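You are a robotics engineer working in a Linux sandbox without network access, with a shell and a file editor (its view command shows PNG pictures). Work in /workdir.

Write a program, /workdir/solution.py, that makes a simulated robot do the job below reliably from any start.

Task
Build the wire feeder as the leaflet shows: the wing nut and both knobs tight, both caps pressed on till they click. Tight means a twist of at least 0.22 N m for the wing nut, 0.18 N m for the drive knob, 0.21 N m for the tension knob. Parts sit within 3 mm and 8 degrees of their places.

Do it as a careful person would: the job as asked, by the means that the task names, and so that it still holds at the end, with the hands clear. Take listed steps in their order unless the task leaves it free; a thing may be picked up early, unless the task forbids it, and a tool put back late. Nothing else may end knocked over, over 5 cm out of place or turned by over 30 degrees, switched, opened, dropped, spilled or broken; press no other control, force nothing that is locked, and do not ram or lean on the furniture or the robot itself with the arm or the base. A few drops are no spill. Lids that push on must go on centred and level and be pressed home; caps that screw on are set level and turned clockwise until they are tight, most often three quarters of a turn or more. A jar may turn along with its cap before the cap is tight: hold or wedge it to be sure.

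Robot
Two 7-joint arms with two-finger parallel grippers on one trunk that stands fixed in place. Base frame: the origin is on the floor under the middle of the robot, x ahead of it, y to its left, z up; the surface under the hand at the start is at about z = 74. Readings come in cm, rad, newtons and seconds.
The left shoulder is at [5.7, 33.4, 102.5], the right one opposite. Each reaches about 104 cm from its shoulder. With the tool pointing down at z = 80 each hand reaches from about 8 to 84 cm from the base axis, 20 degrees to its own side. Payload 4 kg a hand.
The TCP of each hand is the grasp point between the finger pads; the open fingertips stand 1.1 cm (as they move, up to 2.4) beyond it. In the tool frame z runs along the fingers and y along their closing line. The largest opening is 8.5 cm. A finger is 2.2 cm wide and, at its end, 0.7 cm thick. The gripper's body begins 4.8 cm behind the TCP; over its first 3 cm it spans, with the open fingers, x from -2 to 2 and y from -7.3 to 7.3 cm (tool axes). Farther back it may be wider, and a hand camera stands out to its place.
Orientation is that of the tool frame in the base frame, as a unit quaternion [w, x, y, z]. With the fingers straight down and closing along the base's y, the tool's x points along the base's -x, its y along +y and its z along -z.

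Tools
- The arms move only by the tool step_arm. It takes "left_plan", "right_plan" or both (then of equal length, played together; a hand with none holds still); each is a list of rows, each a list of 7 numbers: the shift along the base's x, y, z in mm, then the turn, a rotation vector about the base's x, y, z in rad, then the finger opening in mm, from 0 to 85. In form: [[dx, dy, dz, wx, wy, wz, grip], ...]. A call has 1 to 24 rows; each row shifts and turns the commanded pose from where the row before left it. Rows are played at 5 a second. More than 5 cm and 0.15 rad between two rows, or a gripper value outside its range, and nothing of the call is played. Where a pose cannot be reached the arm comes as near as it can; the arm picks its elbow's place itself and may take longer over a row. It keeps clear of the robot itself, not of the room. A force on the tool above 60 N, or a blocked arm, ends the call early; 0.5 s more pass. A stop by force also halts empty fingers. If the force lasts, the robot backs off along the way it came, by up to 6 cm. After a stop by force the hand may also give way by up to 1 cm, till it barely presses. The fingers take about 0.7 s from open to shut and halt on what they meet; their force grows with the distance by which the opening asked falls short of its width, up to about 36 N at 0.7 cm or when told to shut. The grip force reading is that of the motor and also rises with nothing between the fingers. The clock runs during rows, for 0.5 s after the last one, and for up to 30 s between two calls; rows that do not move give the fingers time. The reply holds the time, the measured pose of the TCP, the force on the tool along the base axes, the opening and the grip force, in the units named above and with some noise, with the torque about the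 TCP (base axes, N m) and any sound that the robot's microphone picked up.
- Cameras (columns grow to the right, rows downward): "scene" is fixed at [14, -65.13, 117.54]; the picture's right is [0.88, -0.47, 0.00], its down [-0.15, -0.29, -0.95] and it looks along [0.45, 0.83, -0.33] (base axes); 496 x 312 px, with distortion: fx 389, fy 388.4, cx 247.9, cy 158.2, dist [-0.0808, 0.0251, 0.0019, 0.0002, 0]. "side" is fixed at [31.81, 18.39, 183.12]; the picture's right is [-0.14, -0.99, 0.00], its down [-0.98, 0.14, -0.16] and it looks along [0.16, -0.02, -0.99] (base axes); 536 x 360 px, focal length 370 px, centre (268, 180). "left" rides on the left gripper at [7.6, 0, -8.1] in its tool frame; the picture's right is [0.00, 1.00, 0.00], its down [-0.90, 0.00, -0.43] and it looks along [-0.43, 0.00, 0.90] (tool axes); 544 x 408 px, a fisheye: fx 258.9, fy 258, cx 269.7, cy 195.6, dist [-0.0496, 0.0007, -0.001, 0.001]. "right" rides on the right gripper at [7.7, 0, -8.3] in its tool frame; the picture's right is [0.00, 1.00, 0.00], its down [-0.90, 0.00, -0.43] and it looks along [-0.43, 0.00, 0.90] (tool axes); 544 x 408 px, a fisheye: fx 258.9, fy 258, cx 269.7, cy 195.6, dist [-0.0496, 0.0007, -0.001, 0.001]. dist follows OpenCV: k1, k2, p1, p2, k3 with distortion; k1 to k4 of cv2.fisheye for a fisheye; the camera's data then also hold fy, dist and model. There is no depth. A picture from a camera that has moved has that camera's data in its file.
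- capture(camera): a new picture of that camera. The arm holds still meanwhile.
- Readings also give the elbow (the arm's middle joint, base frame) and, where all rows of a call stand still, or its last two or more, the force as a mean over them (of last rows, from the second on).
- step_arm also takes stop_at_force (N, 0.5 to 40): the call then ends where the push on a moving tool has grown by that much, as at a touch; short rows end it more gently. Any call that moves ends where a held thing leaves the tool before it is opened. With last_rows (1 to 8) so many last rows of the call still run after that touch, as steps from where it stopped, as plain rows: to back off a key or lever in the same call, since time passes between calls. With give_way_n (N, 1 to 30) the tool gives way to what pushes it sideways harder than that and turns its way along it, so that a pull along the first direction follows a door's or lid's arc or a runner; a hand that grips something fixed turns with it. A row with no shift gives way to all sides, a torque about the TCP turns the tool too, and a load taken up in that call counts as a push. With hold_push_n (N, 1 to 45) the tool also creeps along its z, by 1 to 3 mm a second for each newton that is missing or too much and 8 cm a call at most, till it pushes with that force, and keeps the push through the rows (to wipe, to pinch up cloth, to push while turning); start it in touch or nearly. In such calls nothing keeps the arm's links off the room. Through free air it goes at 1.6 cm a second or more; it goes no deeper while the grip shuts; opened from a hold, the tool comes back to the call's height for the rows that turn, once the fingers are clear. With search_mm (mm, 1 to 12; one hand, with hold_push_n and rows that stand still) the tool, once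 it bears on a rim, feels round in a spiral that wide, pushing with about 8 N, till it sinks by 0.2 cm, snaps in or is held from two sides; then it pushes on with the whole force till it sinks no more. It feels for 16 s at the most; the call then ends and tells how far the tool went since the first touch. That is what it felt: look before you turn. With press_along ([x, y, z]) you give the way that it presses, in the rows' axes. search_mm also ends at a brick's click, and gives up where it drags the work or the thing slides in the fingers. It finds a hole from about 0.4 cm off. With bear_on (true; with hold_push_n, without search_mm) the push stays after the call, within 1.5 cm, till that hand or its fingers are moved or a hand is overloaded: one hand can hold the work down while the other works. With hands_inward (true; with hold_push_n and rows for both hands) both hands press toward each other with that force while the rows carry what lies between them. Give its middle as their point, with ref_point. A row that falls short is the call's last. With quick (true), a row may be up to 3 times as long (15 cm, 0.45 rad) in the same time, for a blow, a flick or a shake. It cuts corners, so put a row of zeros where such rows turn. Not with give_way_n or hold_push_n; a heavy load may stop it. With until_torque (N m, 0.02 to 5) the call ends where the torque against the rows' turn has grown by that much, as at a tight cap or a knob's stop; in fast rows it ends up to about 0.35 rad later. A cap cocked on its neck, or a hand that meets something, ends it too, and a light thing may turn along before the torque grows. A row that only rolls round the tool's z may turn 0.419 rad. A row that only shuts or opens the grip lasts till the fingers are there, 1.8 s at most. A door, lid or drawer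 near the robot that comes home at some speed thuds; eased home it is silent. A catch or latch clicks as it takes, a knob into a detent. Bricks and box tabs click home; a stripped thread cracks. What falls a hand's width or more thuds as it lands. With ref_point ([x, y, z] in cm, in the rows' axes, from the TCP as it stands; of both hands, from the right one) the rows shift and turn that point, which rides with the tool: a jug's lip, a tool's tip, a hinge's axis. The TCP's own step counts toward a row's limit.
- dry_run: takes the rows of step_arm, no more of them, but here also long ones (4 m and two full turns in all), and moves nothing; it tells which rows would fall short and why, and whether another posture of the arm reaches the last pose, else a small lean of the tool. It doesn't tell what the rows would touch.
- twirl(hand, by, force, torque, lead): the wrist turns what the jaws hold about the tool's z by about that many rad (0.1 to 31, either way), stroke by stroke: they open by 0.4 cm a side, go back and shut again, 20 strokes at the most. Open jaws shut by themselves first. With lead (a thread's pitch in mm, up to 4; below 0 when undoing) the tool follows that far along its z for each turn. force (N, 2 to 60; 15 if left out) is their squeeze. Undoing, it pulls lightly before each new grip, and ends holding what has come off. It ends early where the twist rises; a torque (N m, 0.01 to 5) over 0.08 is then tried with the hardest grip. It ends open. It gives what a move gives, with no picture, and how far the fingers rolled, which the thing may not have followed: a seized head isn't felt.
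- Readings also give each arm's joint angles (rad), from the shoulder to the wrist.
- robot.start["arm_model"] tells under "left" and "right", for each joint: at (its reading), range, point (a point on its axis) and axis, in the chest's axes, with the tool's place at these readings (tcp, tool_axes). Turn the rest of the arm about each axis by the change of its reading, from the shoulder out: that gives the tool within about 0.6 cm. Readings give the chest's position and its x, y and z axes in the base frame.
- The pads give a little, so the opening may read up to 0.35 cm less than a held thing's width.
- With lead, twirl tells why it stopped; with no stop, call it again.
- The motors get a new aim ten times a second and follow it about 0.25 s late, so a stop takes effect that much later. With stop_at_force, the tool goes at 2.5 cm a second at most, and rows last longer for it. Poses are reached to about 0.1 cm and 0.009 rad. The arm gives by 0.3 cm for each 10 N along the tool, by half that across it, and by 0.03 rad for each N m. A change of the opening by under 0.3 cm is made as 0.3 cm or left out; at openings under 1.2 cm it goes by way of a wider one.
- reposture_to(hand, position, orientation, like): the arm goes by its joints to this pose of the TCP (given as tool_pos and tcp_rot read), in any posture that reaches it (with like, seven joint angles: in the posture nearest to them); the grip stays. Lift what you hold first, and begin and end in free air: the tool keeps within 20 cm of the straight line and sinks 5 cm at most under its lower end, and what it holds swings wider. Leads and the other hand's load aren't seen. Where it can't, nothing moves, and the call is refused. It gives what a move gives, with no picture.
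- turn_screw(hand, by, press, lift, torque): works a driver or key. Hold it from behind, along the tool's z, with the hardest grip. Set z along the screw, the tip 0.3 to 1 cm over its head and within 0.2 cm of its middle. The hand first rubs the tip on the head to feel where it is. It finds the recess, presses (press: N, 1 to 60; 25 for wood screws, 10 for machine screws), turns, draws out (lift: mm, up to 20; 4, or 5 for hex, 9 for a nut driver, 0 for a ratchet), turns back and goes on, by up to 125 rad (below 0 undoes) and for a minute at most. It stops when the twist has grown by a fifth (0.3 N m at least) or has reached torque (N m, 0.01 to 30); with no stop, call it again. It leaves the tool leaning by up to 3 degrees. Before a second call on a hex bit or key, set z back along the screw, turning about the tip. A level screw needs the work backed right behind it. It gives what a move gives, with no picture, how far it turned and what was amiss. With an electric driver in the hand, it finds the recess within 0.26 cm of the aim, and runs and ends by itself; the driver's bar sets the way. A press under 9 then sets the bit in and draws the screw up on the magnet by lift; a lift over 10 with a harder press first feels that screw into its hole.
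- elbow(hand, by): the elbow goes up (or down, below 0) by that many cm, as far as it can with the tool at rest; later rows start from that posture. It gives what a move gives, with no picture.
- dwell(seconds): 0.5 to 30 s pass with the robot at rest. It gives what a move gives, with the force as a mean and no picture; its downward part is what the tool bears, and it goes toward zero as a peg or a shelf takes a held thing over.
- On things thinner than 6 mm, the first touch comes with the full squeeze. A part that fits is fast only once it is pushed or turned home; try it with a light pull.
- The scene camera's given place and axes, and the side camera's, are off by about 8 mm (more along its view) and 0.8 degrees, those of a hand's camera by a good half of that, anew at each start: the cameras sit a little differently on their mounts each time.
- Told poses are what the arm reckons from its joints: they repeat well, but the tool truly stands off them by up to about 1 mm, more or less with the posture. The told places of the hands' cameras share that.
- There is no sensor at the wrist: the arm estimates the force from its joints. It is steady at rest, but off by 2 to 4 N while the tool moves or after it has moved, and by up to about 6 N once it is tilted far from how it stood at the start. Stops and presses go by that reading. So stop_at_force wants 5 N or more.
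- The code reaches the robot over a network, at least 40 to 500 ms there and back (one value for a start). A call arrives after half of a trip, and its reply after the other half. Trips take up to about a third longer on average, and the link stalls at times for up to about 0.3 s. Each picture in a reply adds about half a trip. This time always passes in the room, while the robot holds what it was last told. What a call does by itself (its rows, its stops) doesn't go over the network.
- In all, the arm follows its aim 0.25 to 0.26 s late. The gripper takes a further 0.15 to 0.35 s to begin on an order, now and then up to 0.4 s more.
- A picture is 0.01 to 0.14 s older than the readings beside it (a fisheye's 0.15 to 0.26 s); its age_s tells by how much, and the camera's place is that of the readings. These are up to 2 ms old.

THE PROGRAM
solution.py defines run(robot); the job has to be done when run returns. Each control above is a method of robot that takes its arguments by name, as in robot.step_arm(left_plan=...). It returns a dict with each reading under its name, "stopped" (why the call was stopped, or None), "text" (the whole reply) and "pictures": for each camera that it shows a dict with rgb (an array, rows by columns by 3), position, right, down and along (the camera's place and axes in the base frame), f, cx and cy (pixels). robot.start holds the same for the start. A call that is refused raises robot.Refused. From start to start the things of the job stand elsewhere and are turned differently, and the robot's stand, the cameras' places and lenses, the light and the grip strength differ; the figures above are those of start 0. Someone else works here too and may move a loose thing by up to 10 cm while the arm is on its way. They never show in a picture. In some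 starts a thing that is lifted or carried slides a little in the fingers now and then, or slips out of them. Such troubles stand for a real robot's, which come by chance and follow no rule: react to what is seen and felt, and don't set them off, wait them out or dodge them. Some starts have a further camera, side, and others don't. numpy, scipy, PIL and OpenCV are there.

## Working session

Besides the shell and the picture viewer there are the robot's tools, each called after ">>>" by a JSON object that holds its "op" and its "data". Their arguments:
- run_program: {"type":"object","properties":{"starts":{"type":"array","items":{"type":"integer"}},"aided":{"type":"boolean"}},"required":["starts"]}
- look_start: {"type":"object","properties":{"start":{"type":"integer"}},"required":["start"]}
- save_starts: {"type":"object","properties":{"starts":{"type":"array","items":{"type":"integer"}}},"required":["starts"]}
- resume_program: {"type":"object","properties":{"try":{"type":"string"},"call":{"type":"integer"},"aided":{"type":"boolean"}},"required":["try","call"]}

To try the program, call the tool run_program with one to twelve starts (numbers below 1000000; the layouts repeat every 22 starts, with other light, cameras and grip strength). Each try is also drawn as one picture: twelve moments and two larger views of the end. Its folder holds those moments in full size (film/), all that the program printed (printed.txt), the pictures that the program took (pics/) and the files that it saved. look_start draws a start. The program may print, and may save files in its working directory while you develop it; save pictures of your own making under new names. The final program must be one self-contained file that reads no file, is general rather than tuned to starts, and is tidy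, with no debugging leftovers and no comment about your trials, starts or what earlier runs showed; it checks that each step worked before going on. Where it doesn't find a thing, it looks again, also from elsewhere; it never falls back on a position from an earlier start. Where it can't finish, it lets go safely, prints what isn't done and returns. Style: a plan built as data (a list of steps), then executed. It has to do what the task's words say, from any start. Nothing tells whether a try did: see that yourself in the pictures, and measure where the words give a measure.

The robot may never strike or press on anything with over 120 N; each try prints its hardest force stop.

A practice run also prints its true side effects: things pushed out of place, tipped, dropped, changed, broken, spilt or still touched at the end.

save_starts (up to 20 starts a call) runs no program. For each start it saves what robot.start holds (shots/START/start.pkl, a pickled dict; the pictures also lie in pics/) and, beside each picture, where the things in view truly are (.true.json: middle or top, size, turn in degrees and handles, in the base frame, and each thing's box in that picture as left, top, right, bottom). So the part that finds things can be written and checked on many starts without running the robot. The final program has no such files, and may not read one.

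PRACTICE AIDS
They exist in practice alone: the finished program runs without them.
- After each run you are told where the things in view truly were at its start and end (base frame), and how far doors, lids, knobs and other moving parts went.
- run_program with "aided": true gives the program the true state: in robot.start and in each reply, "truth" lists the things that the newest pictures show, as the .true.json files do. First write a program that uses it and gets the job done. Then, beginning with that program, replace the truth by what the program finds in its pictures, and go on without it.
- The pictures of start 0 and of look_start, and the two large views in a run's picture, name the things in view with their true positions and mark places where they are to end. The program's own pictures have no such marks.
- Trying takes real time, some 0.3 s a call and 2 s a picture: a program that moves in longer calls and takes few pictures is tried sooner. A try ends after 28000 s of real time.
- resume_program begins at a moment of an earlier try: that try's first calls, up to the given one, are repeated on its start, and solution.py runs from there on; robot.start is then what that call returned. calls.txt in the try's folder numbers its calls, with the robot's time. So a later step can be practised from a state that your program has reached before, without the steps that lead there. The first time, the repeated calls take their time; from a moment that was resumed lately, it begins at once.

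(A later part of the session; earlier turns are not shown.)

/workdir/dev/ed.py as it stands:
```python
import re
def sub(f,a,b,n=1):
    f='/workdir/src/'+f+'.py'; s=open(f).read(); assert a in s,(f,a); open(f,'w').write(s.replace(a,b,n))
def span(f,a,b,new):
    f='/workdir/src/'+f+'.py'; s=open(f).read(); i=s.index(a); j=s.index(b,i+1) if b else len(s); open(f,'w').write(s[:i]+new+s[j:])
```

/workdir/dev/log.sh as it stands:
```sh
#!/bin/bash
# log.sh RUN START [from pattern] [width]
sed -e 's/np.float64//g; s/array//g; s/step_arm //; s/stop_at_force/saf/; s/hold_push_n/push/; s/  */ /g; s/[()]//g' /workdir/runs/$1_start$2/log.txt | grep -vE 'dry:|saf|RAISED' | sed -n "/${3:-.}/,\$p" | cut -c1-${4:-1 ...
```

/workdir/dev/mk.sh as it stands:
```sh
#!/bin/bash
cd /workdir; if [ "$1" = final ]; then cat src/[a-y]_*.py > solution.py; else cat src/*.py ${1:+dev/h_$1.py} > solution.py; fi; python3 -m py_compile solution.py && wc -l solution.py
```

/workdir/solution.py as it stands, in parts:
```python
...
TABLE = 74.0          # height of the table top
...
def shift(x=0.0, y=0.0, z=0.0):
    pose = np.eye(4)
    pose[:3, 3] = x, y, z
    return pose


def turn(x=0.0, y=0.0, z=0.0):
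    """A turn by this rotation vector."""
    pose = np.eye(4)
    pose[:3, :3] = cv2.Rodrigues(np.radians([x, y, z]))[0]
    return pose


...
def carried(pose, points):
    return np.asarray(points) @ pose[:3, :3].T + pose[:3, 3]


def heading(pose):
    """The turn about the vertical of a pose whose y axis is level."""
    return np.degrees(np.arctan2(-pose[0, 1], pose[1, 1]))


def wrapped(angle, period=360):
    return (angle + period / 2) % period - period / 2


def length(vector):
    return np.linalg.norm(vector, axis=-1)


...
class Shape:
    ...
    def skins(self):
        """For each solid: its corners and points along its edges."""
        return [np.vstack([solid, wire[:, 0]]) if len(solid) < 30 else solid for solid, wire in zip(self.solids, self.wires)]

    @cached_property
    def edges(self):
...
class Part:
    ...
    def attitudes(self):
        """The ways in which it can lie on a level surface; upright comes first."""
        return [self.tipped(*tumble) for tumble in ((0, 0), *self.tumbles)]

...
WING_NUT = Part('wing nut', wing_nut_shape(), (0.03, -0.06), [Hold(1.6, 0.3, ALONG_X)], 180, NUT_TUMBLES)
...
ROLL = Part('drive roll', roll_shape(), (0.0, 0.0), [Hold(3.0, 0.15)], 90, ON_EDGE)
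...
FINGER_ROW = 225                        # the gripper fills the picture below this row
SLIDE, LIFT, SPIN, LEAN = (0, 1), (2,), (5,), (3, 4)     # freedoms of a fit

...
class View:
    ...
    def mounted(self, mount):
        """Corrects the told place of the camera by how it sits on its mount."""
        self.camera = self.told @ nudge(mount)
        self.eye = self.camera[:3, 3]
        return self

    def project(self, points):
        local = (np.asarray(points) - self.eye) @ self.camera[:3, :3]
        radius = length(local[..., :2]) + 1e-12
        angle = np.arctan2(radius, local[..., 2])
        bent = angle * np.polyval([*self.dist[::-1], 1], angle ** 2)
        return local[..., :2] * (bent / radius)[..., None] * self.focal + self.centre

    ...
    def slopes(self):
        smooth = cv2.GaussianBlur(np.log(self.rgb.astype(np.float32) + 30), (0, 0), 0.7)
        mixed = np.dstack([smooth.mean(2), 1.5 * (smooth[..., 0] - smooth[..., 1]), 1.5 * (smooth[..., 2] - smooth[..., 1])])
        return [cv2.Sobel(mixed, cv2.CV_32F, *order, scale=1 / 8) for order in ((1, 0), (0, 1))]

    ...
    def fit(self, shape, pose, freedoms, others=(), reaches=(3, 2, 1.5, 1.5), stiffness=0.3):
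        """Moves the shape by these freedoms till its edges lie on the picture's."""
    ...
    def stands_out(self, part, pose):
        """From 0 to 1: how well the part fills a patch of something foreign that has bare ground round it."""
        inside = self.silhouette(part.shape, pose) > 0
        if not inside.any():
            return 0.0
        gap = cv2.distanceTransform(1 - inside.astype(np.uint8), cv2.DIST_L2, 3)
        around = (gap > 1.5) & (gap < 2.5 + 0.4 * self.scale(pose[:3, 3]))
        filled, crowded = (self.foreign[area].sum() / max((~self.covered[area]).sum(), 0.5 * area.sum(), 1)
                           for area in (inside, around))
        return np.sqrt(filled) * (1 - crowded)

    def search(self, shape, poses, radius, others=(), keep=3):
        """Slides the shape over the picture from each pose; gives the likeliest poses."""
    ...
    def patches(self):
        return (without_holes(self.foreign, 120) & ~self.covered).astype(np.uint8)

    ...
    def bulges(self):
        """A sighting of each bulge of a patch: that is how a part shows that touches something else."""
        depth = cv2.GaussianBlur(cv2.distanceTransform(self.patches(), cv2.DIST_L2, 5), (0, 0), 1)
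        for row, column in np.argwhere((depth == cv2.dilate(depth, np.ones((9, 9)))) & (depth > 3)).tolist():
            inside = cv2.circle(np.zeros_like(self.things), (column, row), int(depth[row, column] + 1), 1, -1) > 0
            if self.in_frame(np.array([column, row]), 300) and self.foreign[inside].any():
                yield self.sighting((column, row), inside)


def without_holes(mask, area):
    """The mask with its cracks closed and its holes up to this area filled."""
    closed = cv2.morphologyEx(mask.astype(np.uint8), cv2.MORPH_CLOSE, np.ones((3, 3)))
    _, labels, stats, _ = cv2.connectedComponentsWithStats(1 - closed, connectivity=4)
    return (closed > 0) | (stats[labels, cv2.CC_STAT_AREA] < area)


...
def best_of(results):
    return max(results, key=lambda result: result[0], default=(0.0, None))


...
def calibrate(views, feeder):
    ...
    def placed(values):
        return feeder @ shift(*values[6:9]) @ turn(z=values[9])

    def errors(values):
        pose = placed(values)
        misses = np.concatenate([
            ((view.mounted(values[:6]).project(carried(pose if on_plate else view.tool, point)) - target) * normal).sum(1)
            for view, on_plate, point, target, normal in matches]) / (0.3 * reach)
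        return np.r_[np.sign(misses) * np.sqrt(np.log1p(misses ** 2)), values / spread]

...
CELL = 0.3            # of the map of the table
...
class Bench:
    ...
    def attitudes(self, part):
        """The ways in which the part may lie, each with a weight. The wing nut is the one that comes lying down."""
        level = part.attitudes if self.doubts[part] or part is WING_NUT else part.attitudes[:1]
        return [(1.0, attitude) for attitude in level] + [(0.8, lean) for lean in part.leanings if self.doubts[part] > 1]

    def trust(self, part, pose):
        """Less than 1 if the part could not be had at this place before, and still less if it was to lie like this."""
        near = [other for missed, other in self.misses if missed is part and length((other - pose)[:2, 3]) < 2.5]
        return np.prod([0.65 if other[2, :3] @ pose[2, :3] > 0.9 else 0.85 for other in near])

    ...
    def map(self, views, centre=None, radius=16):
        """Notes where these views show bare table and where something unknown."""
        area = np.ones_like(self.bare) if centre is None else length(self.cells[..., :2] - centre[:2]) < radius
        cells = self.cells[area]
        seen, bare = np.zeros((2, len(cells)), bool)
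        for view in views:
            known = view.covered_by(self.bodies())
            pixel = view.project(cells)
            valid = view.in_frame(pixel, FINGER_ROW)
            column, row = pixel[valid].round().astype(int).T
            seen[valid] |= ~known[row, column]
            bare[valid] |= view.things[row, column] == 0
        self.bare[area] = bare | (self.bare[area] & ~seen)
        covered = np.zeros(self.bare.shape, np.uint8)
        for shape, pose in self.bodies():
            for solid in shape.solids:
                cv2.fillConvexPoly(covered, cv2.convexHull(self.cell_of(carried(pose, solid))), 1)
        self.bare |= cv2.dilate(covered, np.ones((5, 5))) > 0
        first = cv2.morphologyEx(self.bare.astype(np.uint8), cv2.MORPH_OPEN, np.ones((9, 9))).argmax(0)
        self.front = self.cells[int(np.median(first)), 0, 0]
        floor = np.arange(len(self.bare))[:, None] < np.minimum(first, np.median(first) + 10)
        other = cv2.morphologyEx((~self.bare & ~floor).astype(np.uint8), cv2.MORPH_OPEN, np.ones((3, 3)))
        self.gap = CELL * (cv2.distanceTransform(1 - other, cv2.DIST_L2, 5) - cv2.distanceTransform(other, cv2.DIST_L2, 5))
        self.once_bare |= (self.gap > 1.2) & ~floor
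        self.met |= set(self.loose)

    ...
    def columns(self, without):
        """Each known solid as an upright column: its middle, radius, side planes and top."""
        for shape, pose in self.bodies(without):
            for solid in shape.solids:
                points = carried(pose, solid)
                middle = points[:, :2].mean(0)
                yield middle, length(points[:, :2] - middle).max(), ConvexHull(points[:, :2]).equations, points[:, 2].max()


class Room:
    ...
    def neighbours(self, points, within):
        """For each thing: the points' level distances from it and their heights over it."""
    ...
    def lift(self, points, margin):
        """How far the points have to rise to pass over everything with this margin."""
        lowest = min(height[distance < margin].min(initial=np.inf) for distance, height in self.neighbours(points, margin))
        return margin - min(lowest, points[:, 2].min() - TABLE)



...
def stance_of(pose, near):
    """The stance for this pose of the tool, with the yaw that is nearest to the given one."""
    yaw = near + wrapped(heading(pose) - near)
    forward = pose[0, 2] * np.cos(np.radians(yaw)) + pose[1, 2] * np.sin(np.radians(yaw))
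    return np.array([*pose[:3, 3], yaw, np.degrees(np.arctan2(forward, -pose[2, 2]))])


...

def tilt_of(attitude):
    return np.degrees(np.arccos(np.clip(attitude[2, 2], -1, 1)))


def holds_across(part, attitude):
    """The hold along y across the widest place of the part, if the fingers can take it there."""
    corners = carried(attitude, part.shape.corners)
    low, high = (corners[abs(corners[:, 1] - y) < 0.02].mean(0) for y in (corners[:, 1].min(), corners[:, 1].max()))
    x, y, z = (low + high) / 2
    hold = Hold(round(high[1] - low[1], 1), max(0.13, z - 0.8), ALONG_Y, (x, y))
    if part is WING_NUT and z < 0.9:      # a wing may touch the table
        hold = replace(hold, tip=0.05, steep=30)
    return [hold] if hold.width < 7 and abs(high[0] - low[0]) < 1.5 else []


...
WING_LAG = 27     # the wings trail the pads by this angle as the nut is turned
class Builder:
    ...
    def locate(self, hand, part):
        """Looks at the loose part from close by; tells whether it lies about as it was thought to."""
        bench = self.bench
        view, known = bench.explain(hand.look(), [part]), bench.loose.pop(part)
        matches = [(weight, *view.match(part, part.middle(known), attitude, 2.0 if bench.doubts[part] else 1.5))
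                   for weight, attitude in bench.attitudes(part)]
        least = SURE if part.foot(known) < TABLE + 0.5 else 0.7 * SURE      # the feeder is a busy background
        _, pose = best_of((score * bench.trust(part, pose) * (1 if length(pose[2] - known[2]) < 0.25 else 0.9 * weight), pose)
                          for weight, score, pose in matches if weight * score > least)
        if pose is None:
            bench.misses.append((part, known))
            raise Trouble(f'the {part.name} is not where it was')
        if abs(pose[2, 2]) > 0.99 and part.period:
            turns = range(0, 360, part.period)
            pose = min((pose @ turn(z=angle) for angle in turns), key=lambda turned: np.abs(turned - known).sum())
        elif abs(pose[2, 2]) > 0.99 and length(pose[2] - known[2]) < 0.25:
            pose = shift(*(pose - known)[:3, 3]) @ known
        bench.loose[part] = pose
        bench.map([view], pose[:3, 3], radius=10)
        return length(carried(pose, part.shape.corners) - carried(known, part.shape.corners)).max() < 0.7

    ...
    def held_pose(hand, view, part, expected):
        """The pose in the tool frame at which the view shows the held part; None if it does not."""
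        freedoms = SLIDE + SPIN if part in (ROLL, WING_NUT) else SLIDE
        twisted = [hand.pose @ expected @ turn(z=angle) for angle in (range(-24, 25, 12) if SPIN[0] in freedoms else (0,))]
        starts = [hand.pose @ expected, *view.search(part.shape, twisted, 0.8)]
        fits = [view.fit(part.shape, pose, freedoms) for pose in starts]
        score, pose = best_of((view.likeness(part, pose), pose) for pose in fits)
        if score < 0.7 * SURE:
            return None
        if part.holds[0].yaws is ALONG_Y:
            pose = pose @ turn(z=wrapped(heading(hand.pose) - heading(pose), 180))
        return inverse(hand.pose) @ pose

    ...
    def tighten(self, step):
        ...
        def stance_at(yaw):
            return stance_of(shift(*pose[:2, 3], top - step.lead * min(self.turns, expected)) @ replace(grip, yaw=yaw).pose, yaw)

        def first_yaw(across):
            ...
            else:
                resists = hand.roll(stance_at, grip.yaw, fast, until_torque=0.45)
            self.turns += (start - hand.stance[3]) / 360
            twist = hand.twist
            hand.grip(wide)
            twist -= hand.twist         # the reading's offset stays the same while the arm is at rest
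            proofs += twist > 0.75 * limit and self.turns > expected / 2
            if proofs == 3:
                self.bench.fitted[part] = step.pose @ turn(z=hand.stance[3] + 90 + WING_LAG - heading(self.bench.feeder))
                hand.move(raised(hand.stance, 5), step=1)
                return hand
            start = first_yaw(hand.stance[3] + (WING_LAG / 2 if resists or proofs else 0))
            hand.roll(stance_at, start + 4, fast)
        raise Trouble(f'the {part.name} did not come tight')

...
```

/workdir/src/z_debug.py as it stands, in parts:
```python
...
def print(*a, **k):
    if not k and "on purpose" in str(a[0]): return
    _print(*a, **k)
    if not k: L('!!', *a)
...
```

```bash
cd /workdir; cat > /tmp/e.py <<'EOF'
exec(open('/workdir/dev/ed.py').read())
sub('b_shapes', '''        return [np.vstack([solid, wire[:, 0]]) if len(solid) < 30 else solid for solid, wire in zip(self.solids, self.wires)]
''', '''        return [np.vstack([solid, wire[:, 0]]) if len(solid) < 30 else solid
                for solid, wire in zip(self.solids, self.wires)]
''')
sub('c_vision', '''        mixed = np.dstack([smooth.mean(2), 1.5 * (smooth[..., 0] - smooth[..., 1]), 1.5 * (smooth[..., 2] - smooth[..., 1])])
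''', '''        red, green, blue = smooth.transpose(2, 0, 1)
        mixed = np.dstack([smooth.mean(2), 1.5 * (red - green), 1.5 * (blue - green)])
''')
span('c_vision', "        pose = placed(values)\n        misses = np.concatenate([", "        return np.r_[np.sign(misses)", '''        pose, misses = placed(values), []
        for view, on_plate, point, target, normal in matches:
            pixel = view.mounted(values[:6]).project(carried(pose if on_plate else view.tool, point))
            misses.append(((pixel - target) * normal).sum(1))
        misses = np.concatenate(misses) / (0.3 * reach)
''')
span('d_bench', "        level = part.attitudes if self.doubts", "    def trust", '''        level = part.attitudes if self.doubts[part] or part is WING_NUT else part.attitudes[:1]
        leaning = part.leanings if self.doubts[part] > 1 else []
        return [(1.0, attitude) for attitude in level] + [(0.8, attitude) for attitude in leaning]

''')
sub('d_bench', '''        self.gap = CELL * (cv2.distanceTransform(1 - other, cv2.DIST_L2, 5) - cv2.distanceTransform(other, cv2.DIST_L2, 5))
''', '''        self.gap = CELL * (depth_in(1 - other) - depth_in(other))
''')
sub('c_vision', "gap = cv2.distanceTransform(1 - inside.astype(np.uint8), cv2.DIST_L2, 3)", "gap = depth_in(~inside)")
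sub('c_vision', "cv2.distanceTransform(self.patches(), cv2.DIST_L2, 5)", "depth_in(self.patches())")
sub('c_vision', "def without_holes(", '''def depth_in(mask):
    """For each pixel: how far it lies within the mask."""
    return cv2.distanceTransform(mask.astype(np.uint8), cv2.DIST_L2, 5)


def without_holes(''')
sub('d_bench', '''                points = carried(pose, solid)
                middle = points[:, :2].mean(0)
                yield middle, length(points[:, :2] - middle).max(), ConvexHull(points[:, :2]).equations, points[:, 2].max()
''', '''                points = carried(pose, solid)
                outline, top = points[:, :2], points[:, 2].max()
                yield outline.mean(0), length(outline - outline.mean(0)).max(), ConvexHull(outline).equations, top
''')
sub('d_bench', '''        lowest = min(height[distance < margin].min(initial=np.inf) for distance, height in self.neighbours(points, margin))
        return margin - min(lowest, points[:, 2].min() - TABLE)
''', '''        heights = [height[distance < margin] for distance, height in self.neighbours(points, margin)]
        return margin - np.concatenate([*heights, points[:, 2] - TABLE]).min()
''')
span('g_build', "        _, pose = best_of((score * bench.trust(part, pose) * (1 if", "        if pose is None:", '''        _, pose = best_of((score * bench.trust(part, pose) * (1 if tilted_alike(pose, known) else 0.9 * weight), pose)
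                          for weight, score, pose in matches if weight * score > least)
''')
sub('g_build', "length(pose[2] - known[2]) < 0.25:", "tilted_alike(pose, known):")
sub('a_head', "def wrapped(", '''def tilt_of(pose):
    return np.degrees(np.arccos(np.clip(pose[2, 2], -1, 1)))


def tilted_alike(pose, other):
    """Whether a thing is tilted the same way and as high up at both poses."""
    return length(pose[2] - other[2]) < 0.25


def wrapped(''')
span('f_plan', "def tilt_of(", "def holds_across", "")
span('g_build', "        freedoms = SLIDE + SPIN if part in (ROLL, WING_NUT)", "        fits = [view.fit(part.shape, pose, freedoms)", '''        freedoms, angles = (SLIDE + SPIN, range(-24, 25, 12)) if part in (ROLL, WING_NUT) else (SLIDE, (0,))
        twisted = [hand.pose @ expected @ turn(z=angle) for angle in angles]
        starts = [hand.pose @ expected, *view.search(part.shape, twisted, 0.8)]
''')
sub('g_build', '''            return stance_of(shift(*pose[:2, 3], top - step.lead * min(self.turns, expected)) @ replace(grip, yaw=yaw).pose, yaw)
''', '''            height = top - step.lead * min(self.turns, expected)
            return stance_of(shift(*pose[:2, 3], height) @ replace(grip, yaw=yaw).pose, yaw)
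''')
sub('g_build', '''                self.bench.fitted[part] = step.pose @ turn(z=hand.stance[3] + 90 + WING_LAG - heading(self.bench.feeder))
''', '''                wings = hand.stance[3] + 90 + WING_LAG
                self.bench.fitted[part] = step.pose @ turn(z=wings - heading(self.bench.feeder))
''')
sub('c_vision', "SLIDE, LIFT, SPIN, LEAN = (0, 1), (2,), (5,), (3, 4)     # freedoms of a fit", "SLIDE, SPIN = (0, 1), (5,)              # freedoms of a fit")
EOF
python3 /tmp/e.py; dev/mk.sh final; awk 'length>120{print FILENAME": "FNR": "$0}' src/[a-g]*.py
cat > dev/unused.py <<'EOF'
import ast,re,collections
s=open('/workdir/solution.py').read(); t=ast.parse(s)
names=collections.Counter()
for n in ast.walk(t):
    if isinstance(n,ast.Name) and isinstance(n.ctx,ast.Load): names[n.id]+=1
    if isinstance(n,ast.Attribute) and isinstance(n.ctx,ast.Load): names[n.attr]+=1
    if isinstance(n,ast.keyword) and n.arg: names['kw:'+n.arg]+=1
for n in ast.walk(t):
    d=[]
    if isinstance(n,(ast.FunctionDef,ast.ClassDef)): d=[n.name]
    if isinstance(n,(ast.Import,ast.ImportFrom)): d=[a.asname or a.name for a in n.names]
    if isinstance(n,ast.Name) and isinstance(n.ctx,ast.Store): d=[n.id]
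    if isinstance(n,ast.Attribute) and isinstance(n.ctx,ast.Store): d=[n.attr]
    for x in d:
        if not names[x] and not x.startswith('_'): print('unused',x,n.lineno)
    if isinstance(n,ast.FunctionDef):
        loads={m.id for m in ast.walk(n) if isinstance(m,ast.Name) and isinstance(m.ctx,ast.Load)}
        for a in n.args.args:
            if a.arg not in loads: print('unused arg',n.name,a.arg)
        for m in ast.walk(n):
            if isinstance(m,ast.Name) and isinstance(m.ctx,ast.Store) and m.id not in loads and m.id!='_': print('unused local',n.name,m.id)
EOF
python3 dev/unused.py; python3 dev/t_plan.py 2>&1 | cut -c1-150
```

```text
1825 solution.py
0 5s l l l l l20l r l l r r l r(7) l l(8) r
1 5s l l l l l-50fl l r r l l r(8) l l l r
2 5s l l l l l20l l r l r r l(8) l(9) l r(7) l
3 5s l l l l r-50fr r r r r r r-20r r r r(8) r
4 5s l(7) l l l r-10f~l l r l r l l r(7) l l l
5 5s l l l l l20l r r r r l l r r r r
6 5s l l l l l-50fl l r r r l l(7) r r r r
7 5s l l l l l-20~l r r r r r r r r r l
8 5s l l l l lf~l l r l r r r r r r r
9 6s l l l l r-30~r r r r r r r r r l(9) r
10 6s l l l l l20l r r r r r rr(7) r r r(7) r
11 6s l l l l r~r r r r r l r r r r r
12 6s l l l l l-10l-10~l r r r r r l(8) r(7) l l r
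13 5s l l r l l20l r r r r l r r r r(8) l
14 5s l l l r l20l r r r(8) r r l r r r r
15 5s l l l r(7) l~l l r l r r l r r r r
16 4s l l l l l-30~l l-40r r r r l l(7) r(9) r l l
17 5s l l l l l~l r r r r r l(9) r r l(9) r
18 6s l l l l rf~r l r r r l r r r r r
19 5s l l l l r20r(8) r r r r r l r l r r
```

```bash
cd /workdir; dev/mk.sh
```

```text
1939 solution.py
```

>>> {"op": "run_program", "data": {"starts": [8,11,12,13,14,15,17,18,19], "aided": true}}

```text
start 8: the program ran to its end; ended at 1627 s after 872 calls; force stops 0; side effects: none; picture: runs/034_start8/film.png
truly, at the start (base frame, cm): brake disc middle [68.5, 27.2, 74.5], turned -26.0 degrees; small wire spool middle [44.7, 27.1, 76.9], turned -58.0 degrees; spool washer middle [69.2, 35.1, 74.5], turned -103.0 degrees; brake spring middle [54.4, 30.0, 75.0], turned -22.0 degrees; inlet guide middle [50.4, -18.8, 75.3], turned -95.0 degrees; outlet guide middle [67.3, -30.9, 75.3], turned -103.0 degrees; shaft spacer middle [69.5, 12.3, 74.5], turned -15.0 degrees; drive roll middle [55.4, -29.0, 74.6], turned 111.0 degrees; pressure arm middle [71.6, -4.0, 75.5], turned 60.0 degrees; pressure roller middle [66.5, -15.5, 74.6], turned -146.0 degrees; wing nut middle [67.5, 18.6, 74.8], turned -78.0 degrees; drive knob middle [46.7, -13.5, 75.4], turned -77.0 degrees; roller cap middle [46.0, -20.5, 74.7], turned -127.0 degrees; pivot cap middle [80.5, -25.4, 74.8], turned -147.0 degrees; tension knob middle [78.7, -16.5, 75.5], turned 4.0 degrees; magnet middle [47.5, 47.0, 75.7], turned -90.0 degrees
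truly, at the end (base frame, cm): brake disc middle [57.0, 11.5, 79.3], turned -76.0 degrees; small wire spool middle [57.0, 11.5, 82.7], turned 3.0 degrees; spool washer middle [57.0, 11.5, 86.1], turned -114.0 degrees; brake spring middle [57.0, 11.5, 87.6], turned -19.0 degrees; inlet guide middle [57.0, 2.0, 80.1], turned -90.0 degrees; outlet guide middle [57.0, -8.1, 80.1], turned -90.0 degrees; shaft spacer middle [55.5, -3.0, 79.3], turned -15.0 degrees; drive roll middle [55.4, -3.0, 80.4], turned 86.0 degrees; pressure arm middle [60.2, -3.1, 80.3], turned -90.0 degrees; pressure roller middle [58.6, -3.0, 80.4], turned 125.0 degrees; wing nut middle [57.0, 11.5, 89.6], turned 82.0 degrees; drive knob middle [55.4, -3.0, 82.4], turned -135.0 degrees; roller cap middle [58.6, -3.0, 81.9], turned -156.0 degrees; pivot cap middle [61.8, 1.2, 80.7], turned -118.0 degrees; tension knob middle [61.8, -7.5, 81.3], turned -12.0 degrees; magnet middle [47.5, 47.0, 75.7], turned -90.0 degrees
the fingers did not find the spool
the shaft spacer slipped out of the fingers

start 11: the program ran to its end; ended at 1277 s after 770 calls; force stops 0; side effects: none; picture: runs/034_start11/film.png
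truly, at the start (base frame, cm): brake disc middle [71.4, 13.6, 74.5], turned 72.0 degrees; small wire spool middle [44.5, 24.7, 76.9], turned -146.0 degrees; spool washer middle [76.8, 25.2, 74.5], turned 112.0 degrees; brake spring middle [42.3, 2.9, 75.0], turned -170.0 degrees; inlet guide middle [49.3, -23.3, 75.3], turned -21.0 degrees; outlet guide middle [40.5, -15.0, 75.3], turned -97.0 degrees; shaft spacer middle [45.7, -12.2, 74.5], turned -36.0 degrees; drive roll middle [58.1, -31.7, 74.6], turned 47.0 degrees; pressure arm middle [72.8, -20.9, 75.5], turned 151.0 degrees; pressure roller middle [64.8, -31.9, 74.6], turned -52.0 degrees; wing nut middle [68.8, -4.7, 74.8], turned 107.0 degrees; drive knob middle [74.2, 3.2, 75.4], turned -154.0 degrees; roller cap middle [41.0, -33.2, 74.7], turned -59.0 degrees; pivot cap middle [39.3, -27.7, 74.8], turned -140.0 degrees; tension knob middle [59.2, -21.7, 75.5], turned -39.0 degrees; feeder base middle [57.0, -1.0, 82.0], turned -90.0 degrees
truly, at the end (base frame, cm): brake disc middle [57.0, 6.6, 79.3], turned 23.0 degrees; small wire spool middle [57.0, 6.6, 82.7], turned -166.0 degrees; spool washer middle [57.0, 6.6, 86.1], turned 103.0 degrees; brake spring middle [57.0, 6.7, 87.6], turned -165.0 degrees; inlet guide middle [57.0, -3.1, 80.1], turned -90.0 degrees; outlet guide middle [57.0, -13.1, 80.1], turned -90.0 degrees; shaft spacer middle [55.5, -8.0, 79.3], turned 23.0 degrees; drive roll middle [55.4, -8.0, 80.4], turned 86.0 degrees; pressure arm middle [60.3, -8.1, 80.3], turned -90.0 degrees; pressure roller middle [58.6, -8.0, 80.4], turned -127.0 degrees; wing nut middle [57.0, 6.5, 89.6], turned 92.0 degrees; drive knob middle [55.4, -8.0, 82.4], turned 128.0 degrees; roller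 cap middle [58.6, -8.0, 81.9], turned -88.0 degrees; pivot cap middle [61.8, -3.8, 80.6], turned -154.0 degrees; tension knob middle [61.8, -12.5, 81.3], turned -80.0 degrees; magnet middle [47.5, 42.0, 75.7], turned -90.0 degrees

start 12: the program ran to its end; ended at 1575 s after 947 calls; force stops 0; side effects: none; picture: runs/034_start12/film.png
truly, at the start (base frame, cm): brake disc middle [75.0, 24.6, 74.5], turned -52.0 degrees; small wire spool middle [37.9, 30.2, 76.9], turned 89.0 degrees; spool washer middle [60.7, 42.9, 74.5], turned -61.0 degrees; brake spring middle [50.9, 33.9, 75.0], turned -5.0 degrees; inlet guide middle [64.7, -22.3, 75.3], turned -11.0 degrees; outlet guide middle [41.8, 12.9, 75.3], turned 129.0 degrees; shaft spacer middle [65.3, -29.5, 74.5], turned 60.0 degrees; drive roll middle [79.1, -21.3, 74.6], turned 92.0 degrees; pressure arm middle [73.2, 1.9, 75.5], turned -84.0 degrees; pressure roller middle [69.0, -16.7, 74.6], turned -156.0 degrees; wing nut middle [76.4, 11.3, 74.8], turned 79.0 degrees; drive knob middle [54.1, -15.8, 75.4], turned 57.0 degrees; roller cap middle [39.0, 5.4, 74.7], turned 46.0 degrees; pivot cap middle [45.8, -16.2, 74.8], turned 56.0 degrees; tension knob middle [41.6, -4.9, 75.5], turned -167.0 degrees; short tube middle [54.3, -28.7, 75.2], turned 0.0 degrees
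truly, at the end (base frame, cm): brake disc middle [57.0, 16.6, 79.3], turned -103.0 degrees; small wire spool middle [57.0, 16.5, 82.7], turned 68.0 degrees; spool washer middle [57.0, 16.6, 86.1], turned -27.0 degrees; brake spring middle [56.8, 16.7, 87.6], turned -4.0 degrees; inlet guide middle [56.9, 6.9, 80.1], turned -90.0 degrees; outlet guide middle [56.9, -3.1, 80.1], turned -90.0 degrees; shaft spacer middle [55.4, 2.0, 79.3], turned 56.0 degrees; drive roll middle [55.4, 2.0, 80.4], turned 176.0 degrees; pressure arm middle [60.2, 1.9, 80.3], turned -90.0 degrees; pressure roller middle [58.6, 2.0, 80.4], turned -143.0 degrees; wing nut middle [57.0, 16.5, 89.6], turned -96.0 degrees; drive knob middle [55.4, 2.0, 82.4], turned 2.0 degrees; roller cap middle [58.6, 2.1, 81.9], turned 106.0 degrees; pivot cap middle [61.8, 6.2, 80.6], turned 71.0 degrees; tension knob middle [61.8, -2.5, 81.3], turned 134.0 degrees; magnet middle [47.5, 52.0, 75.7], turned -90.0 degrees
the wing nut slipped out of the fingers
the pressure roller slipped out of the fingers
the fingers did not find the tension knob

start 13: the program ran to its end; ended at 1430 s after 852 calls; force stops 0; side effects: none; picture: runs/034_start13/film.png
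truly, at the start (base frame, cm): brake disc middle [71.8, 28.8, 74.5], turned 97.0 degrees; small wire spool middle [38.4, 27.4, 76.9], turned -2.0 degrees; spool washer middle [69.1, -2.5, 74.5], turned -171.0 degrees; brake spring middle [48.6, 19.9, 75.0], turned -17.0 degrees; inlet guide middle [54.2, -19.6, 75.3], turned 66.0 degrees; outlet guide middle [43.3, -9.2, 75.3], turned 72.0 degrees; shaft spacer middle [73.8, -9.4, 74.5], turned -3.0 degrees; drive roll middle [58.2, -26.0, 74.6], turned -149.0 degrees; pressure arm middle [69.7, -21.2, 75.5], turned -76.0 degrees; pressure roller middle [60.9, -33.4, 74.6], turned 9.0 degrees; wing nut middle [64.0, 17.6, 74.8], turned 112.0 degrees; drive knob middle [70.8, 5.2, 75.4], turned -88.0 degrees; roller cap middle [80.8, -19.0, 74.7], turned -24.0 degrees; pivot cap middle [46.7, -20.4, 74.8], turned 61.0 degrees; tension knob middle [79.1, 4.7, 75.5], turned -53.0 degrees; feeder base middle [57.0, -1.0, 82.0], turned -90.0 degrees
truly, at the end (base frame, cm): brake disc middle [57.1, 6.5, 79.3], turned 47.0 degrees; small wire spool middle [57.0, 6.6, 82.7], turned -21.0 degrees; spool washer middle [57.1, 6.5, 86.1], turned -166.0 degrees; inlet guide middle [57.0, -3.1, 80.1], turned -90.0 degrees; outlet guide middle [57.0, -13.1, 80.1], turned -90.0 degrees; shaft spacer middle [55.5, -8.0, 79.3], turned 10.0 degrees; drive roll middle [55.5, -8.0, 80.4], turned -94.0 degrees; pressure arm middle [60.3, -8.1, 80.3], turned -90.0 degrees; pressure roller middle [58.6, -8.0, 80.4], turned -51.0 degrees; wing nut middle [57.0, 6.5, 89.6], turned -98.0 degrees; drive knob middle [55.5, -8.0, 82.4], turned -155.0 degrees; roller cap middle [58.6, -8.0, 81.8], turned -22.0 degrees; pivot cap middle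 [61.8, -3.8, 80.6], turned 46.0 degrees; tension knob middle [61.8, -12.5, 81.3], turned -119.0 degrees; magnet middle [47.5, 42.0, 75.7], turned -90.0 degrees; magnet middle [53.7, 42.0, 75.7], turned -90.0 degrees
the pressure roller slipped out of the fingers

start 14: the program ran to its end; ended at 1341 s after 803 calls; force stops 0; side effects: none; picture: runs/034_start14/film.png
truly, at the start (base frame, cm): brake disc middle [74.3, 25.8, 74.5], turned 120.0 degrees; small wire spool middle [37.4, 16.4, 76.9], turned -82.0 degrees; spool washer middle [51.3, 12.9, 74.5], turned -26.0 degrees; brake spring middle [46.0, -12.4, 75.0], turned 27.0 degrees; inlet guide middle [68.0, -11.3, 75.3], turned -66.0 degrees; outlet guide middle [43.8, -34.8, 75.3], turned -45.0 degrees; shaft spacer middle [78.5, -3.6, 74.5], turned 49.0 degrees; drive roll middle [63.2, -30.2, 74.6], turned -177.0 degrees; pressure arm middle [71.7, 15.6, 75.5], turned -39.0 degrees; pressure roller middle [42.7, -26.2, 74.6], turned -33.0 degrees; wing nut middle [43.8, -7.4, 74.8], turned -72.0 degrees; drive knob middle [55.4, -36.0, 75.4], turned 145.0 degrees; roller cap middle [70.7, -29.4, 74.7], turned 0.0 degrees; pivot cap middle [68.9, -19.7, 74.8], turned -38.0 degrees; tension knob middle [83.7, -31.2, 75.5], turned -60.0 degrees; short tube middle [54.3, -43.7, 75.2], turned 0.0 degrees
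truly, at the end (base frame, cm): small wire spool middle [56.9, 1.5, 82.7], turned -106.0 degrees; spool washer middle [57.0, 1.5, 86.1], turned 19.0 degrees; brake spring middle [56.9, 1.5, 87.5], turned 25.0 degrees; inlet guide middle [57.0, -8.1, 80.1], turned -90.0 degrees; outlet guide middle [57.0, -18.1, 80.1], turned -90.0 degrees; shaft spacer middle [55.4, -13.0, 79.3], turned 107.0 degrees; drive roll middle [55.5, -13.0, 80.4], turned -94.0 degrees; pressure arm middle [60.3, -13.1, 80.3], turned -90.0 degrees; pressure roller middle [58.6, -13.0, 80.4], turned -62.0 degrees; wing nut middle [57.0, 1.5, 89.6], turned 61.0 degrees; drive knob middle [55.5, -13.0, 82.4], turned 82.0 degrees; roller cap middle [58.6, -13.0, 81.9], turned -30.0 degrees; pivot cap middle [61.8, -8.8, 80.6], turned -38.0 degrees; tension knob middle [61.8, -17.5, 81.3], turned -82.0 degrees; magnet middle [47.5, 37.0, 75.7], turned -90.0 degrees; short tube middle [54.3, -43.7, 75.2], turned 0.0 degrees

start 15: the program ran to its end; ended at 2996 s after 1459 calls; force stops 0; side effects: none; picture: runs/034_start15/film.png
truly, at the start (base frame, cm): brake disc middle [70.6, 19.4, 74.5], turned -167.0 degrees; small wire spool middle [49.6, 29.9, 76.9], turned 48.0 degrees; spool washer middle [69.6, 28.3, 74.5], turned 99.0 degrees; brake spring middle [67.1, -12.0, 75.0], turned 32.0 degrees; inlet guide middle [40.8, -1.4, 75.3], turned 178.0 degrees; outlet guide middle [61.3, -23.5, 75.3], turned -165.0 degrees; shaft spacer middle [45.5, 15.0, 74.5], turned 157.0 degrees; drive roll middle [67.0, -18.2, 74.6], turned -141.0 degrees; pressure arm middle [72.5, 1.4, 75.5], turned -4.0 degrees; pressure roller middle [46.7, -20.0, 74.6], turned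 -176.0 degrees; wing nut middle [44.2, 8.1, 74.8], turned 1.0 degrees; drive knob middle [58.4, -14.8, 75.4], turned -157.0 degrees; roller cap middle [73.2, -22.6, 74.7], turned 51.0 degrees; pivot cap middle [76.7, -9.5, 74.8], turned 56.0 degrees; tension knob middle [37.9, -10.2, 75.5], turned 93.0 degrees; short tube middle [54.3, -33.7, 75.2], turned 0.0 degrees
truly, at the end (base frame, cm): brake disc middle [57.0, 11.5, 79.3], turned 148.0 degrees; small wire spool middle [57.0, 11.5, 82.7], turned -13.0 degrees; spool washer middle [57.0, 11.5, 86.1], turned 98.0 degrees; brake spring middle [56.8, 11.4, 87.6], turned 62.0 degrees; inlet guide middle [57.0, 1.9, 80.1], turned -90.0 degrees; outlet guide middle [57.0, -8.1, 80.1], turned -90.0 degrees; shaft spacer middle [55.5, -3.0, 79.3], turned 66.0 degrees; drive roll middle [55.5, -3.0, 80.4], turned -94.0 degrees; pressure arm middle [60.3, -3.1, 80.3], turned -90.0 degrees; pressure roller middle [58.6, -3.0, 80.4], turned 139.0 degrees; wing nut middle [57.0, 11.5, 89.6], turned 178.0 degrees; drive knob middle [55.5, -3.0, 82.4], turned 123.0 degrees; roller cap middle [58.6, -3.0, 81.8], turned 21.0 degrees; pivot cap middle [61.8, 1.2, 80.6], turned 159.0 degrees; tension knob middle [61.8, -7.5, 81.3], turned -16.0 degrees; short tube middle [54.3, -39.3, 75.2], turned 0.0 degrees
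the spool is not where it was
the wing nut is not where it was
the fingers did not get hold of the wing nut
the wing nut slipped out of the fingers
the wing nut slipped out of the fingers
the shaft spacer slipped out of the fingers
the pressure arm slipped out of the fingers
the pivot cap slipped out of the fingers
the tension knob slipped out of the fingers

start 17: the program ran to its end; ended at 1500 s after 830 calls; force stops 0; side effects: none; picture: runs/034_start17/film.png
truly, at the start (base frame, cm): brake disc middle [74.8, 12.0, 74.5], turned -94.0 degrees; small wire spool middle [49.8, 28.1, 76.9], turned -70.0 degrees; spool washer middle [72.8, 24.9, 74.5], turned 41.0 degrees; brake spring middle [43.0, -0.5, 75.0], turned -166.0 degrees; inlet guide middle [44.8, -26.4, 75.3], turned 95.0 degrees; outlet guide middle [71.1, -24.6, 75.3], turned 69.0 degrees; shaft spacer middle [50.4, -11.6, 74.5], turned 46.0 degrees; drive roll middle [76.7, -24.9, 74.6], turned -109.0 degrees; pressure arm middle [76.9, -0.7, 75.5], turned 10.0 degrees; pressure roller middle [48.6, -20.8, 74.6], turned 23.0 degrees; wing nut middle [45.4, 4.3, 74.8], turned 92.0 degrees; drive knob middle [55.6, -31.2, 75.4], turned 25.0 degrees; roller cap middle [72.4, 5.7, 74.7], turned 168.0 degrees; pivot cap middle [64.3, -34.2, 74.8], turned -55.0 degrees; tension knob middle [78.9, -31.7, 75.5], turned -44.0 degrees; short tube middle [59.3, -38.7, 75.2], turned 0.0 degrees
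truly, at the end (base frame, cm): brake disc middle [62.0, 6.4, 79.3], turned -99.0 degrees; small wire spool middle [62.0, 6.5, 82.7], turned -91.0 degrees; spool washer middle [62.0, 6.5, 86.1], turned 28.0 degrees; brake spring middle [61.9, 6.4, 87.5], turned 55.0 degrees; inlet guide middle [62.0, -3.1, 80.1], turned -90.0 degrees; outlet guide middle [62.0, -13.1, 80.1], turned -90.0 degrees; shaft spacer middle [60.5, -8.0, 79.3], turned 88.0 degrees; drive roll middle [60.4, -8.0, 80.4], turned -95.0 degrees; pressure arm middle [65.2, -8.2, 80.3], turned -90.0 degrees; pressure roller middle [63.6, -8.1, 80.4], turned -22.0 degrees; wing nut middle [62.0, 6.5, 89.6], turned 75.0 degrees; drive knob middle [60.4, -8.0, 82.4], turned -39.0 degrees; roller cap middle [63.6, -8.1, 81.8], turned 153.0 degrees; pivot cap middle [66.8, -3.8, 80.6], turned -70.0 degrees; tension knob middle [66.8, -12.5, 81.3], turned -68.0 degrees; magnet middle [52.5, 42.0, 75.7], turned -90.0 degrees
the brake spring slipped out of the fingers

start 18: the program ran to its end; ended at 1634 s after 993 calls; force stops 0; side effects: none; picture: runs/034_start18/film.png
truly, at the start (base frame, cm): brake disc middle [62.7, 29.8, 74.5], turned -165.0 degrees; small wire spool middle [40.8, 16.8, 76.9], turned -121.0 degrees; spool washer middle [71.4, 21.9, 74.5], turned -8.0 degrees; brake spring middle [76.6, 18.9, 75.0], turned 19.0 degrees; inlet guide middle [45.5, 3.9, 75.3], turned -99.0 degrees; outlet guide middle [65.2, -23.5, 75.3], turned -163.0 degrees; shaft spacer middle [51.0, -20.7, 74.5], turned -2.0 degrees; drive roll middle [77.9, -14.8, 74.6], turned -5.0 degrees; pressure arm middle [73.8, -4.8, 75.5], turned 16.0 degrees; pressure roller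 middle [57.9, -30.4, 74.6], turned 3.0 degrees; wing nut middle [70.8, -17.7, 74.8], turned -64.0 degrees; drive knob middle [69.5, 8.4, 75.4], turned -65.0 degrees; roller cap middle [52.8, -27.4, 74.7], turned -177.0 degrees; pivot cap middle [63.9, -29.9, 74.8], turned -4.0 degrees; tension knob middle [72.5, -29.4, 75.5], turned -141.0 degrees; magnet middle [47.5, 42.0, 75.7], turned -90.0 degrees
truly, at the end (base frame, cm): brake disc middle [57.1, 6.5, 79.3], turned 132.0 degrees; small wire spool middle [57.0, 6.5, 82.7], turned -36.0 degrees; spool washer middle [57.1, 6.5, 86.1], turned -17.0 degrees; brake spring middle [57.2, 6.6, 87.6], turned 30.0 degrees; inlet guide middle [57.0, -3.1, 80.1], turned -90.0 degrees; outlet guide middle [57.0, -13.1, 80.1], turned -90.0 degrees; shaft spacer middle [55.4, -8.0, 79.3], turned 13.0 degrees; drive roll middle [55.5, -8.0, 80.4], turned 86.0 degrees; pressure arm middle [60.3, -8.1, 80.3], turned -90.0 degrees; pressure roller middle [58.6, -8.0, 80.4], turned -57.0 degrees; wing nut middle [57.0, 6.5, 89.6], turned -86.0 degrees; drive knob middle [55.5, -8.0, 82.4], turned -114.0 degrees; roller cap middle [58.6, -8.0, 81.8], turned 153.0 degrees; pivot cap middle [61.8, -3.8, 80.6], turned -19.0 degrees; tension knob middle [61.8, -12.5, 81.3], turned -176.0 degrees; magnet middle [47.5, 42.0, 75.7], turned -90.0 degrees
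the fingers did not find the spool

start 19: the program ran to its end; ended at 1710 s after 955 calls; force stops 0; side effects: none; picture: runs/034_start19/film.png
truly, at the start (base frame, cm): brake disc middle [45.2, -1.0, 74.5], turned 100.0 degrees; small wire spool middle [47.1, 30.0, 76.9], turned 154.0 degrees; spool washer middle [70.8, 26.3, 74.5], turned 52.0 degrees; brake spring middle [80.4, 34.5, 75.0], turned 60.0 degrees; inlet guide middle [72.2, -21.2, 75.3], turned -76.0 degrees; outlet guide middle [36.7, -20.0, 75.3], turned -51.0 degrees; shaft spacer middle [67.0, -18.1, 74.5], turned 79.0 degrees; drive roll middle [48.3, -13.9, 74.6], turned -80.0 degrees; pressure arm middle [73.2, 9.9, 75.5], turned -26.0 degrees; pressure roller middle [47.6, -24.5, 74.6], turned 83.0 degrees; wing nut middle [77.0, -9.5, 74.8], turned -136.0 degrees; drive knob middle [82.1, -21.0, 75.4], turned 175.0 degrees; roller cap middle [60.0, -14.6, 74.7], turned 63.0 degrees; pivot cap middle [43.0, -11.0, 74.8], turned 38.0 degrees; tension knob middle [71.2, -4.3, 75.5], turned -59.0 degrees; feeder base middle [57.0, 4.0, 82.0], turned -90.0 degrees
truly, at the end (base frame, cm): brake disc middle [57.1, 11.6, 79.3], turned 39.0 degrees; small wire spool middle [57.1, 11.5, 82.7], turned 129.0 degrees; spool washer middle [57.0, 11.6, 86.1], turned 42.0 degrees; brake spring middle [56.8, 11.5, 87.6], turned 79.0 degrees; inlet guide middle [57.1, 1.9, 80.1], turned -90.0 degrees; outlet guide middle [57.0, -8.1, 80.1], turned -90.0 degrees; shaft spacer middle [55.5, -3.0, 79.3], turned 92.0 degrees; drive roll middle [55.5, -3.0, 80.4], turned -94.0 degrees; pressure arm middle [60.3, -3.1, 80.3], turned -90.0 degrees; pressure roller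 middle [58.6, -3.0, 80.4], turned 38.0 degrees; wing nut middle [57.0, 11.5, 89.6], turned 84.0 degrees; drive knob middle [55.5, -3.0, 82.4], turned 105.0 degrees; roller cap middle [58.6, -3.0, 81.8], turned 3.0 degrees; pivot cap middle [61.8, 1.2, 80.6], turned 52.0 degrees; tension knob middle [61.8, -7.5, 81.3], turned -94.0 degrees; magnet middle [47.5, 47.0, 75.7], turned -90.0 degrees
the brake spring slipped out of the fingers
```

```bash
cd /workdir; dev/log.sh 034 15 'WING NUT' 200 | grep -vE 'creep|twist|until_torque|on_pin' | sed -n '1,60p'
```

```text
 382.4 #175 WING NUT plan 0.1s left stage cost 4.6 [44.18 7.64 76.37 91.02 0. ] [ 43.54 5.99 76.45 105. 0. ] [ 42.56 9.66 76.32 105. -57. ]
 388.7 #178 locate 1s True 0.59 [44.12 8.23 74.8 ] 90 92 TRUE [44.2, 8.1, 74.8] yaw 1.0 tilt 90
 397.2 #182 take True w 3.6
 415.8 #192 WING NUT plan 0.1s left stage cost 0.8 [ 43.52 6.04 76.53 105. -10. ] [ 43.52 6.04 76.61 105. -10. ] [ 42.56 9.66 76.32 105. -57. ]
 420.1 #195 !! the wing nut is not where it was
 486.5 #226 sight 12 views 69s missing [] 
 486.5 #226 survey 71.4s [56.89 3.94 78.81] -90.18950172564354 missing []
 486.5 #226 found wing nut 2 True False TRUE [41.9, 10.5, 74.7] yaw -154.0 tilt 123
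 486.5 #226 turnings ['right', 0, np.int64-250, np.int64-30, 'left', 0, np.int6430, np.int64250]
 531.0 #233 {} [56.95, 11.47, 92.36] F [-1.0, -0.3, 1.9] Tz -0.05 w 0.0 STOP stopped in row 1 right hand: the held thing left the tool; the commanded pose is now the measured one
 531.0 #233 !! the fingers did not get hold of the wing nut
 660.2 #291 sight 20 views 92s missing [] 
 660.2 #291 survey 98.6s [56.84 3.94 78.81] -89.9954202395974 missing []
 660.2 #291 found wing nut 3 False [41.68, 10.47, 74.73], 123 TRUE [41.9, 10.5, 74.7] yaw -154.0 tilt 123
 660.2 #292 WING NUT plan 0.1s right stage cost 1.9 [ 41.54 10.74 76.53 -62. -10. ] [ 42.13 10.73 76.58 -135. -43. ] [ 40.68 9.28 76.32 -135. -57. ]
 694.2 #294 locate 3s True 0.46 [41.75 10.45 74.73] 123 -64 TRUE [41.9, 10.5, 74.7] yaw -154.0 tilt 123
 703.9 #298 take True w 3.6
 746.0 #314 WING NUT plan 0.1s left final cost 4.8 [ 41.8 10.4 76.75 135. 0. ] [ 56.84 11.44 92.11 180. 0. ] 
 751.1 #316 locate 1s False 0.54 [40.97 9.7 75. ] 0 147 TRUE [41.0, 9.7, 75.0] yaw 57.0 tilt 0
 751.1 #317 WING NUT plan 0.0s left final cost 5.0 [ 40.97 9.7 76.75 236.72 0. ] [ 56.84 11.44 92.11 180. 0. ] 
 757.0 #319 locate 1s True 0.62 [40.98 9.59 75. ] 0 146 TRUE [41.0, 9.7, 75.0] yaw 57.0 tilt 0
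 765.9 #325 held 0.26 [-0.06, 0.01, -0. ], [40.95, 9.53, 75. ], 144.8 TRUE [41.0, 9.7, 75.0] yaw 57.0 tilt 0
 765.9 #325 take True w 1.68
 769.7 #327 {} [47.4, 10.4, 89.4] F [0.4, -0.6, 1.5] Tz 0.13 w 0.0 STOP heard: thud stopped in row 8 left hand: the held thing left the tool; the commanded pose is now the measured one
 769.7 #327 MOVE FAILED [ 56.97 11.48 95.2 181.43 -0.1 ] at [ 47.4 10.4 89.4 214.19 0.22]
 769.7 #327 !! the wing nut slipped out of the fingers
1011.2 #433 sight 40 views 118s missing [] 
1011.2 #433 survey 126.1s [56.82 3.95 78.81] -90.03297596521658 missing []
1011.2 #433 found wing nut 2 False [45. , 10.21, 75. ], 0 TRUE [45.1, 10.3, 75.0] yaw 77.0 tilt 0
1050.0 #436 WING NUT plan 0.0s left final cost 10.3 [45. 10.21 76.75 76.93 0. ] [ 56.83 11.45 92.11 179.97 0. ] 
1056.5 #439 locate 3s False 0.44 [45.02 9.88 75. ] 180 -13 TRUE [45.1, 10.3, 75.0] yaw 77.0 tilt 0
1056.5 #440 WING NUT plan 0.1s left stage cost 3.6 [44.78 8.81 77.24 77.47 40. ] [ 43.24 4.36 76.91 240. -50. ] [ 42.98 3.91 76.39 240. -57. ]
1063.4 #443 locate 3s False 0.42 [45.01 10.22 75. ] 0 168 TRUE [45.1, 10.3, 75.0] yaw 77.0 tilt 0
1063.4 #444 WING NUT plan 0.0s left final cost 10.3 [45.01 10.22 76.75 78.06 0. ] [ 56.83 11.45 92.11 179.97 0. ] 
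1070.0 #447 locate 3s True 0.55 [45.05 10.34 75. ] 0 166 TRUE [45.1, 10.3, 75.0] yaw 77.0 tilt 0
1070.0 #447 take False w 3.04
1070.0 #448 WING NUT plan 0.1s left stage cost 5.0 [44.99 10.08 76.91 76.19 10. ] [ 44.03 10.28 76.92 120. 10. ] 
1076.6 #452 locate 3s True 0.56 [45.02 10.26 75. ] 0 165 TRUE [45.1, 10.3, 75.0] yaw 77.0 tilt 0
1086.3 #456 take True w 1.68
1098.4 #463 WING NUT plan 0.0s left final cost 4.8 [ 43.9 10.5 76.75 120. 0. ] [ 56.83 11.45 92.11 179.97 0. ] 
1100.9 #466 locate 1s True 0.59 [43.88 10.55 75. ] 0 -149 TRUE [44.0, 10.5, 75.0] yaw 121.0 tilt 0
1108.8 #471 held 0.61 [0.03, 0.02, 0. ], [43.88, 10.51, 75. ], -151.0 TRUE [43.9, 10.5, 75.1] yaw 121.0 tilt 0
1108.8 #471 take True w 1.68
1112.0 #473 {} [44.94, 10.63, 88.7] F [0.9, 0.3, 1.3] Tz -0.03 w 0.0 STOP stopped in row 3 left hand: the held thing left the tool; the commanded pose is now the measured one
1112.0 #473 MOVE FAILED [ 56.82 11.45 95.28 182.43 -0.06] at [ 44.94 10.63 88.7 126.51 -0.1 ]
1112.0 #473 !! the wing nut slipped out of the fingers
1350.1 #580 sight 40 views 122s missing [] 
1350.1 #580 survey 128.9s [56.81 3.95 78.81] -90.01641328098853 missing []
1350.1 #580 found wing nut 2 False [44. , 10.26, 75. ], 0 TRUE [44.0, 10.3, 75.0] yaw 99.0 tilt 0
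1388.9 #583 WING NUT plan 0.0s left final cost 4.8 [44. 10.26 76.75 98.82 0. ] [ 56.81 11.45 92.11 179.98 0. ] 
1395.2 #586 locate 3s True 0.53 [43.88 10.32 75. ] 0 5 TRUE [44.0, 10.3, 75.0] yaw 99.0 tilt 0
1405.1 #591 held 0.53 [-0.08, -0.05, -0. ], [43.92, 10.4 , 75. ], 6.7 TRUE [43.9, 10.3, 75.1] yaw 99.0 tilt 0
1405.1 #591 take True w 1.68
1411.8 #595 held 0.34 [-0.05, 0.05, 0. ], [56.74, 11.49, 91.72], 88.8 TRUE [56.9, 11.5, 91.8] yaw -178.0 tilt 0
1413.1 #596 aim plate [ 0.11 0.02 0. -0.05] [ 57.06 11.51 92.14 179.72 0.01] at [ 0.01 0.03 1.1 -0.06 -0.12] part [56.95 11.52 91.46]
1416.2 #598 inserted [-0.09 0.01 -0.07 -0.06 0.11]
1419.8 #600 turnings ['left', 0, np.int6430, np.int64250, 'right', 0, np.int64-250, np.int64-30]
1652.1 #746 tightened 6.17 TRUE [57.0, 11.5, 89.6] yaw 177.0 tilt 0
1652.1 #748 INLET GUIDE plan 0.0s left final cost 1.3 [40.02 -1.5 77.45 -2.34 0. ] [56.94 1.18 82.26 89.92 0. ] 
1659.6 #751 locate 0s True 0.63 [40.87 -1.51 75.3 ] 0 178 TRUE [40.8, -1.4, 75.3] yaw 178.0 tilt 0
```

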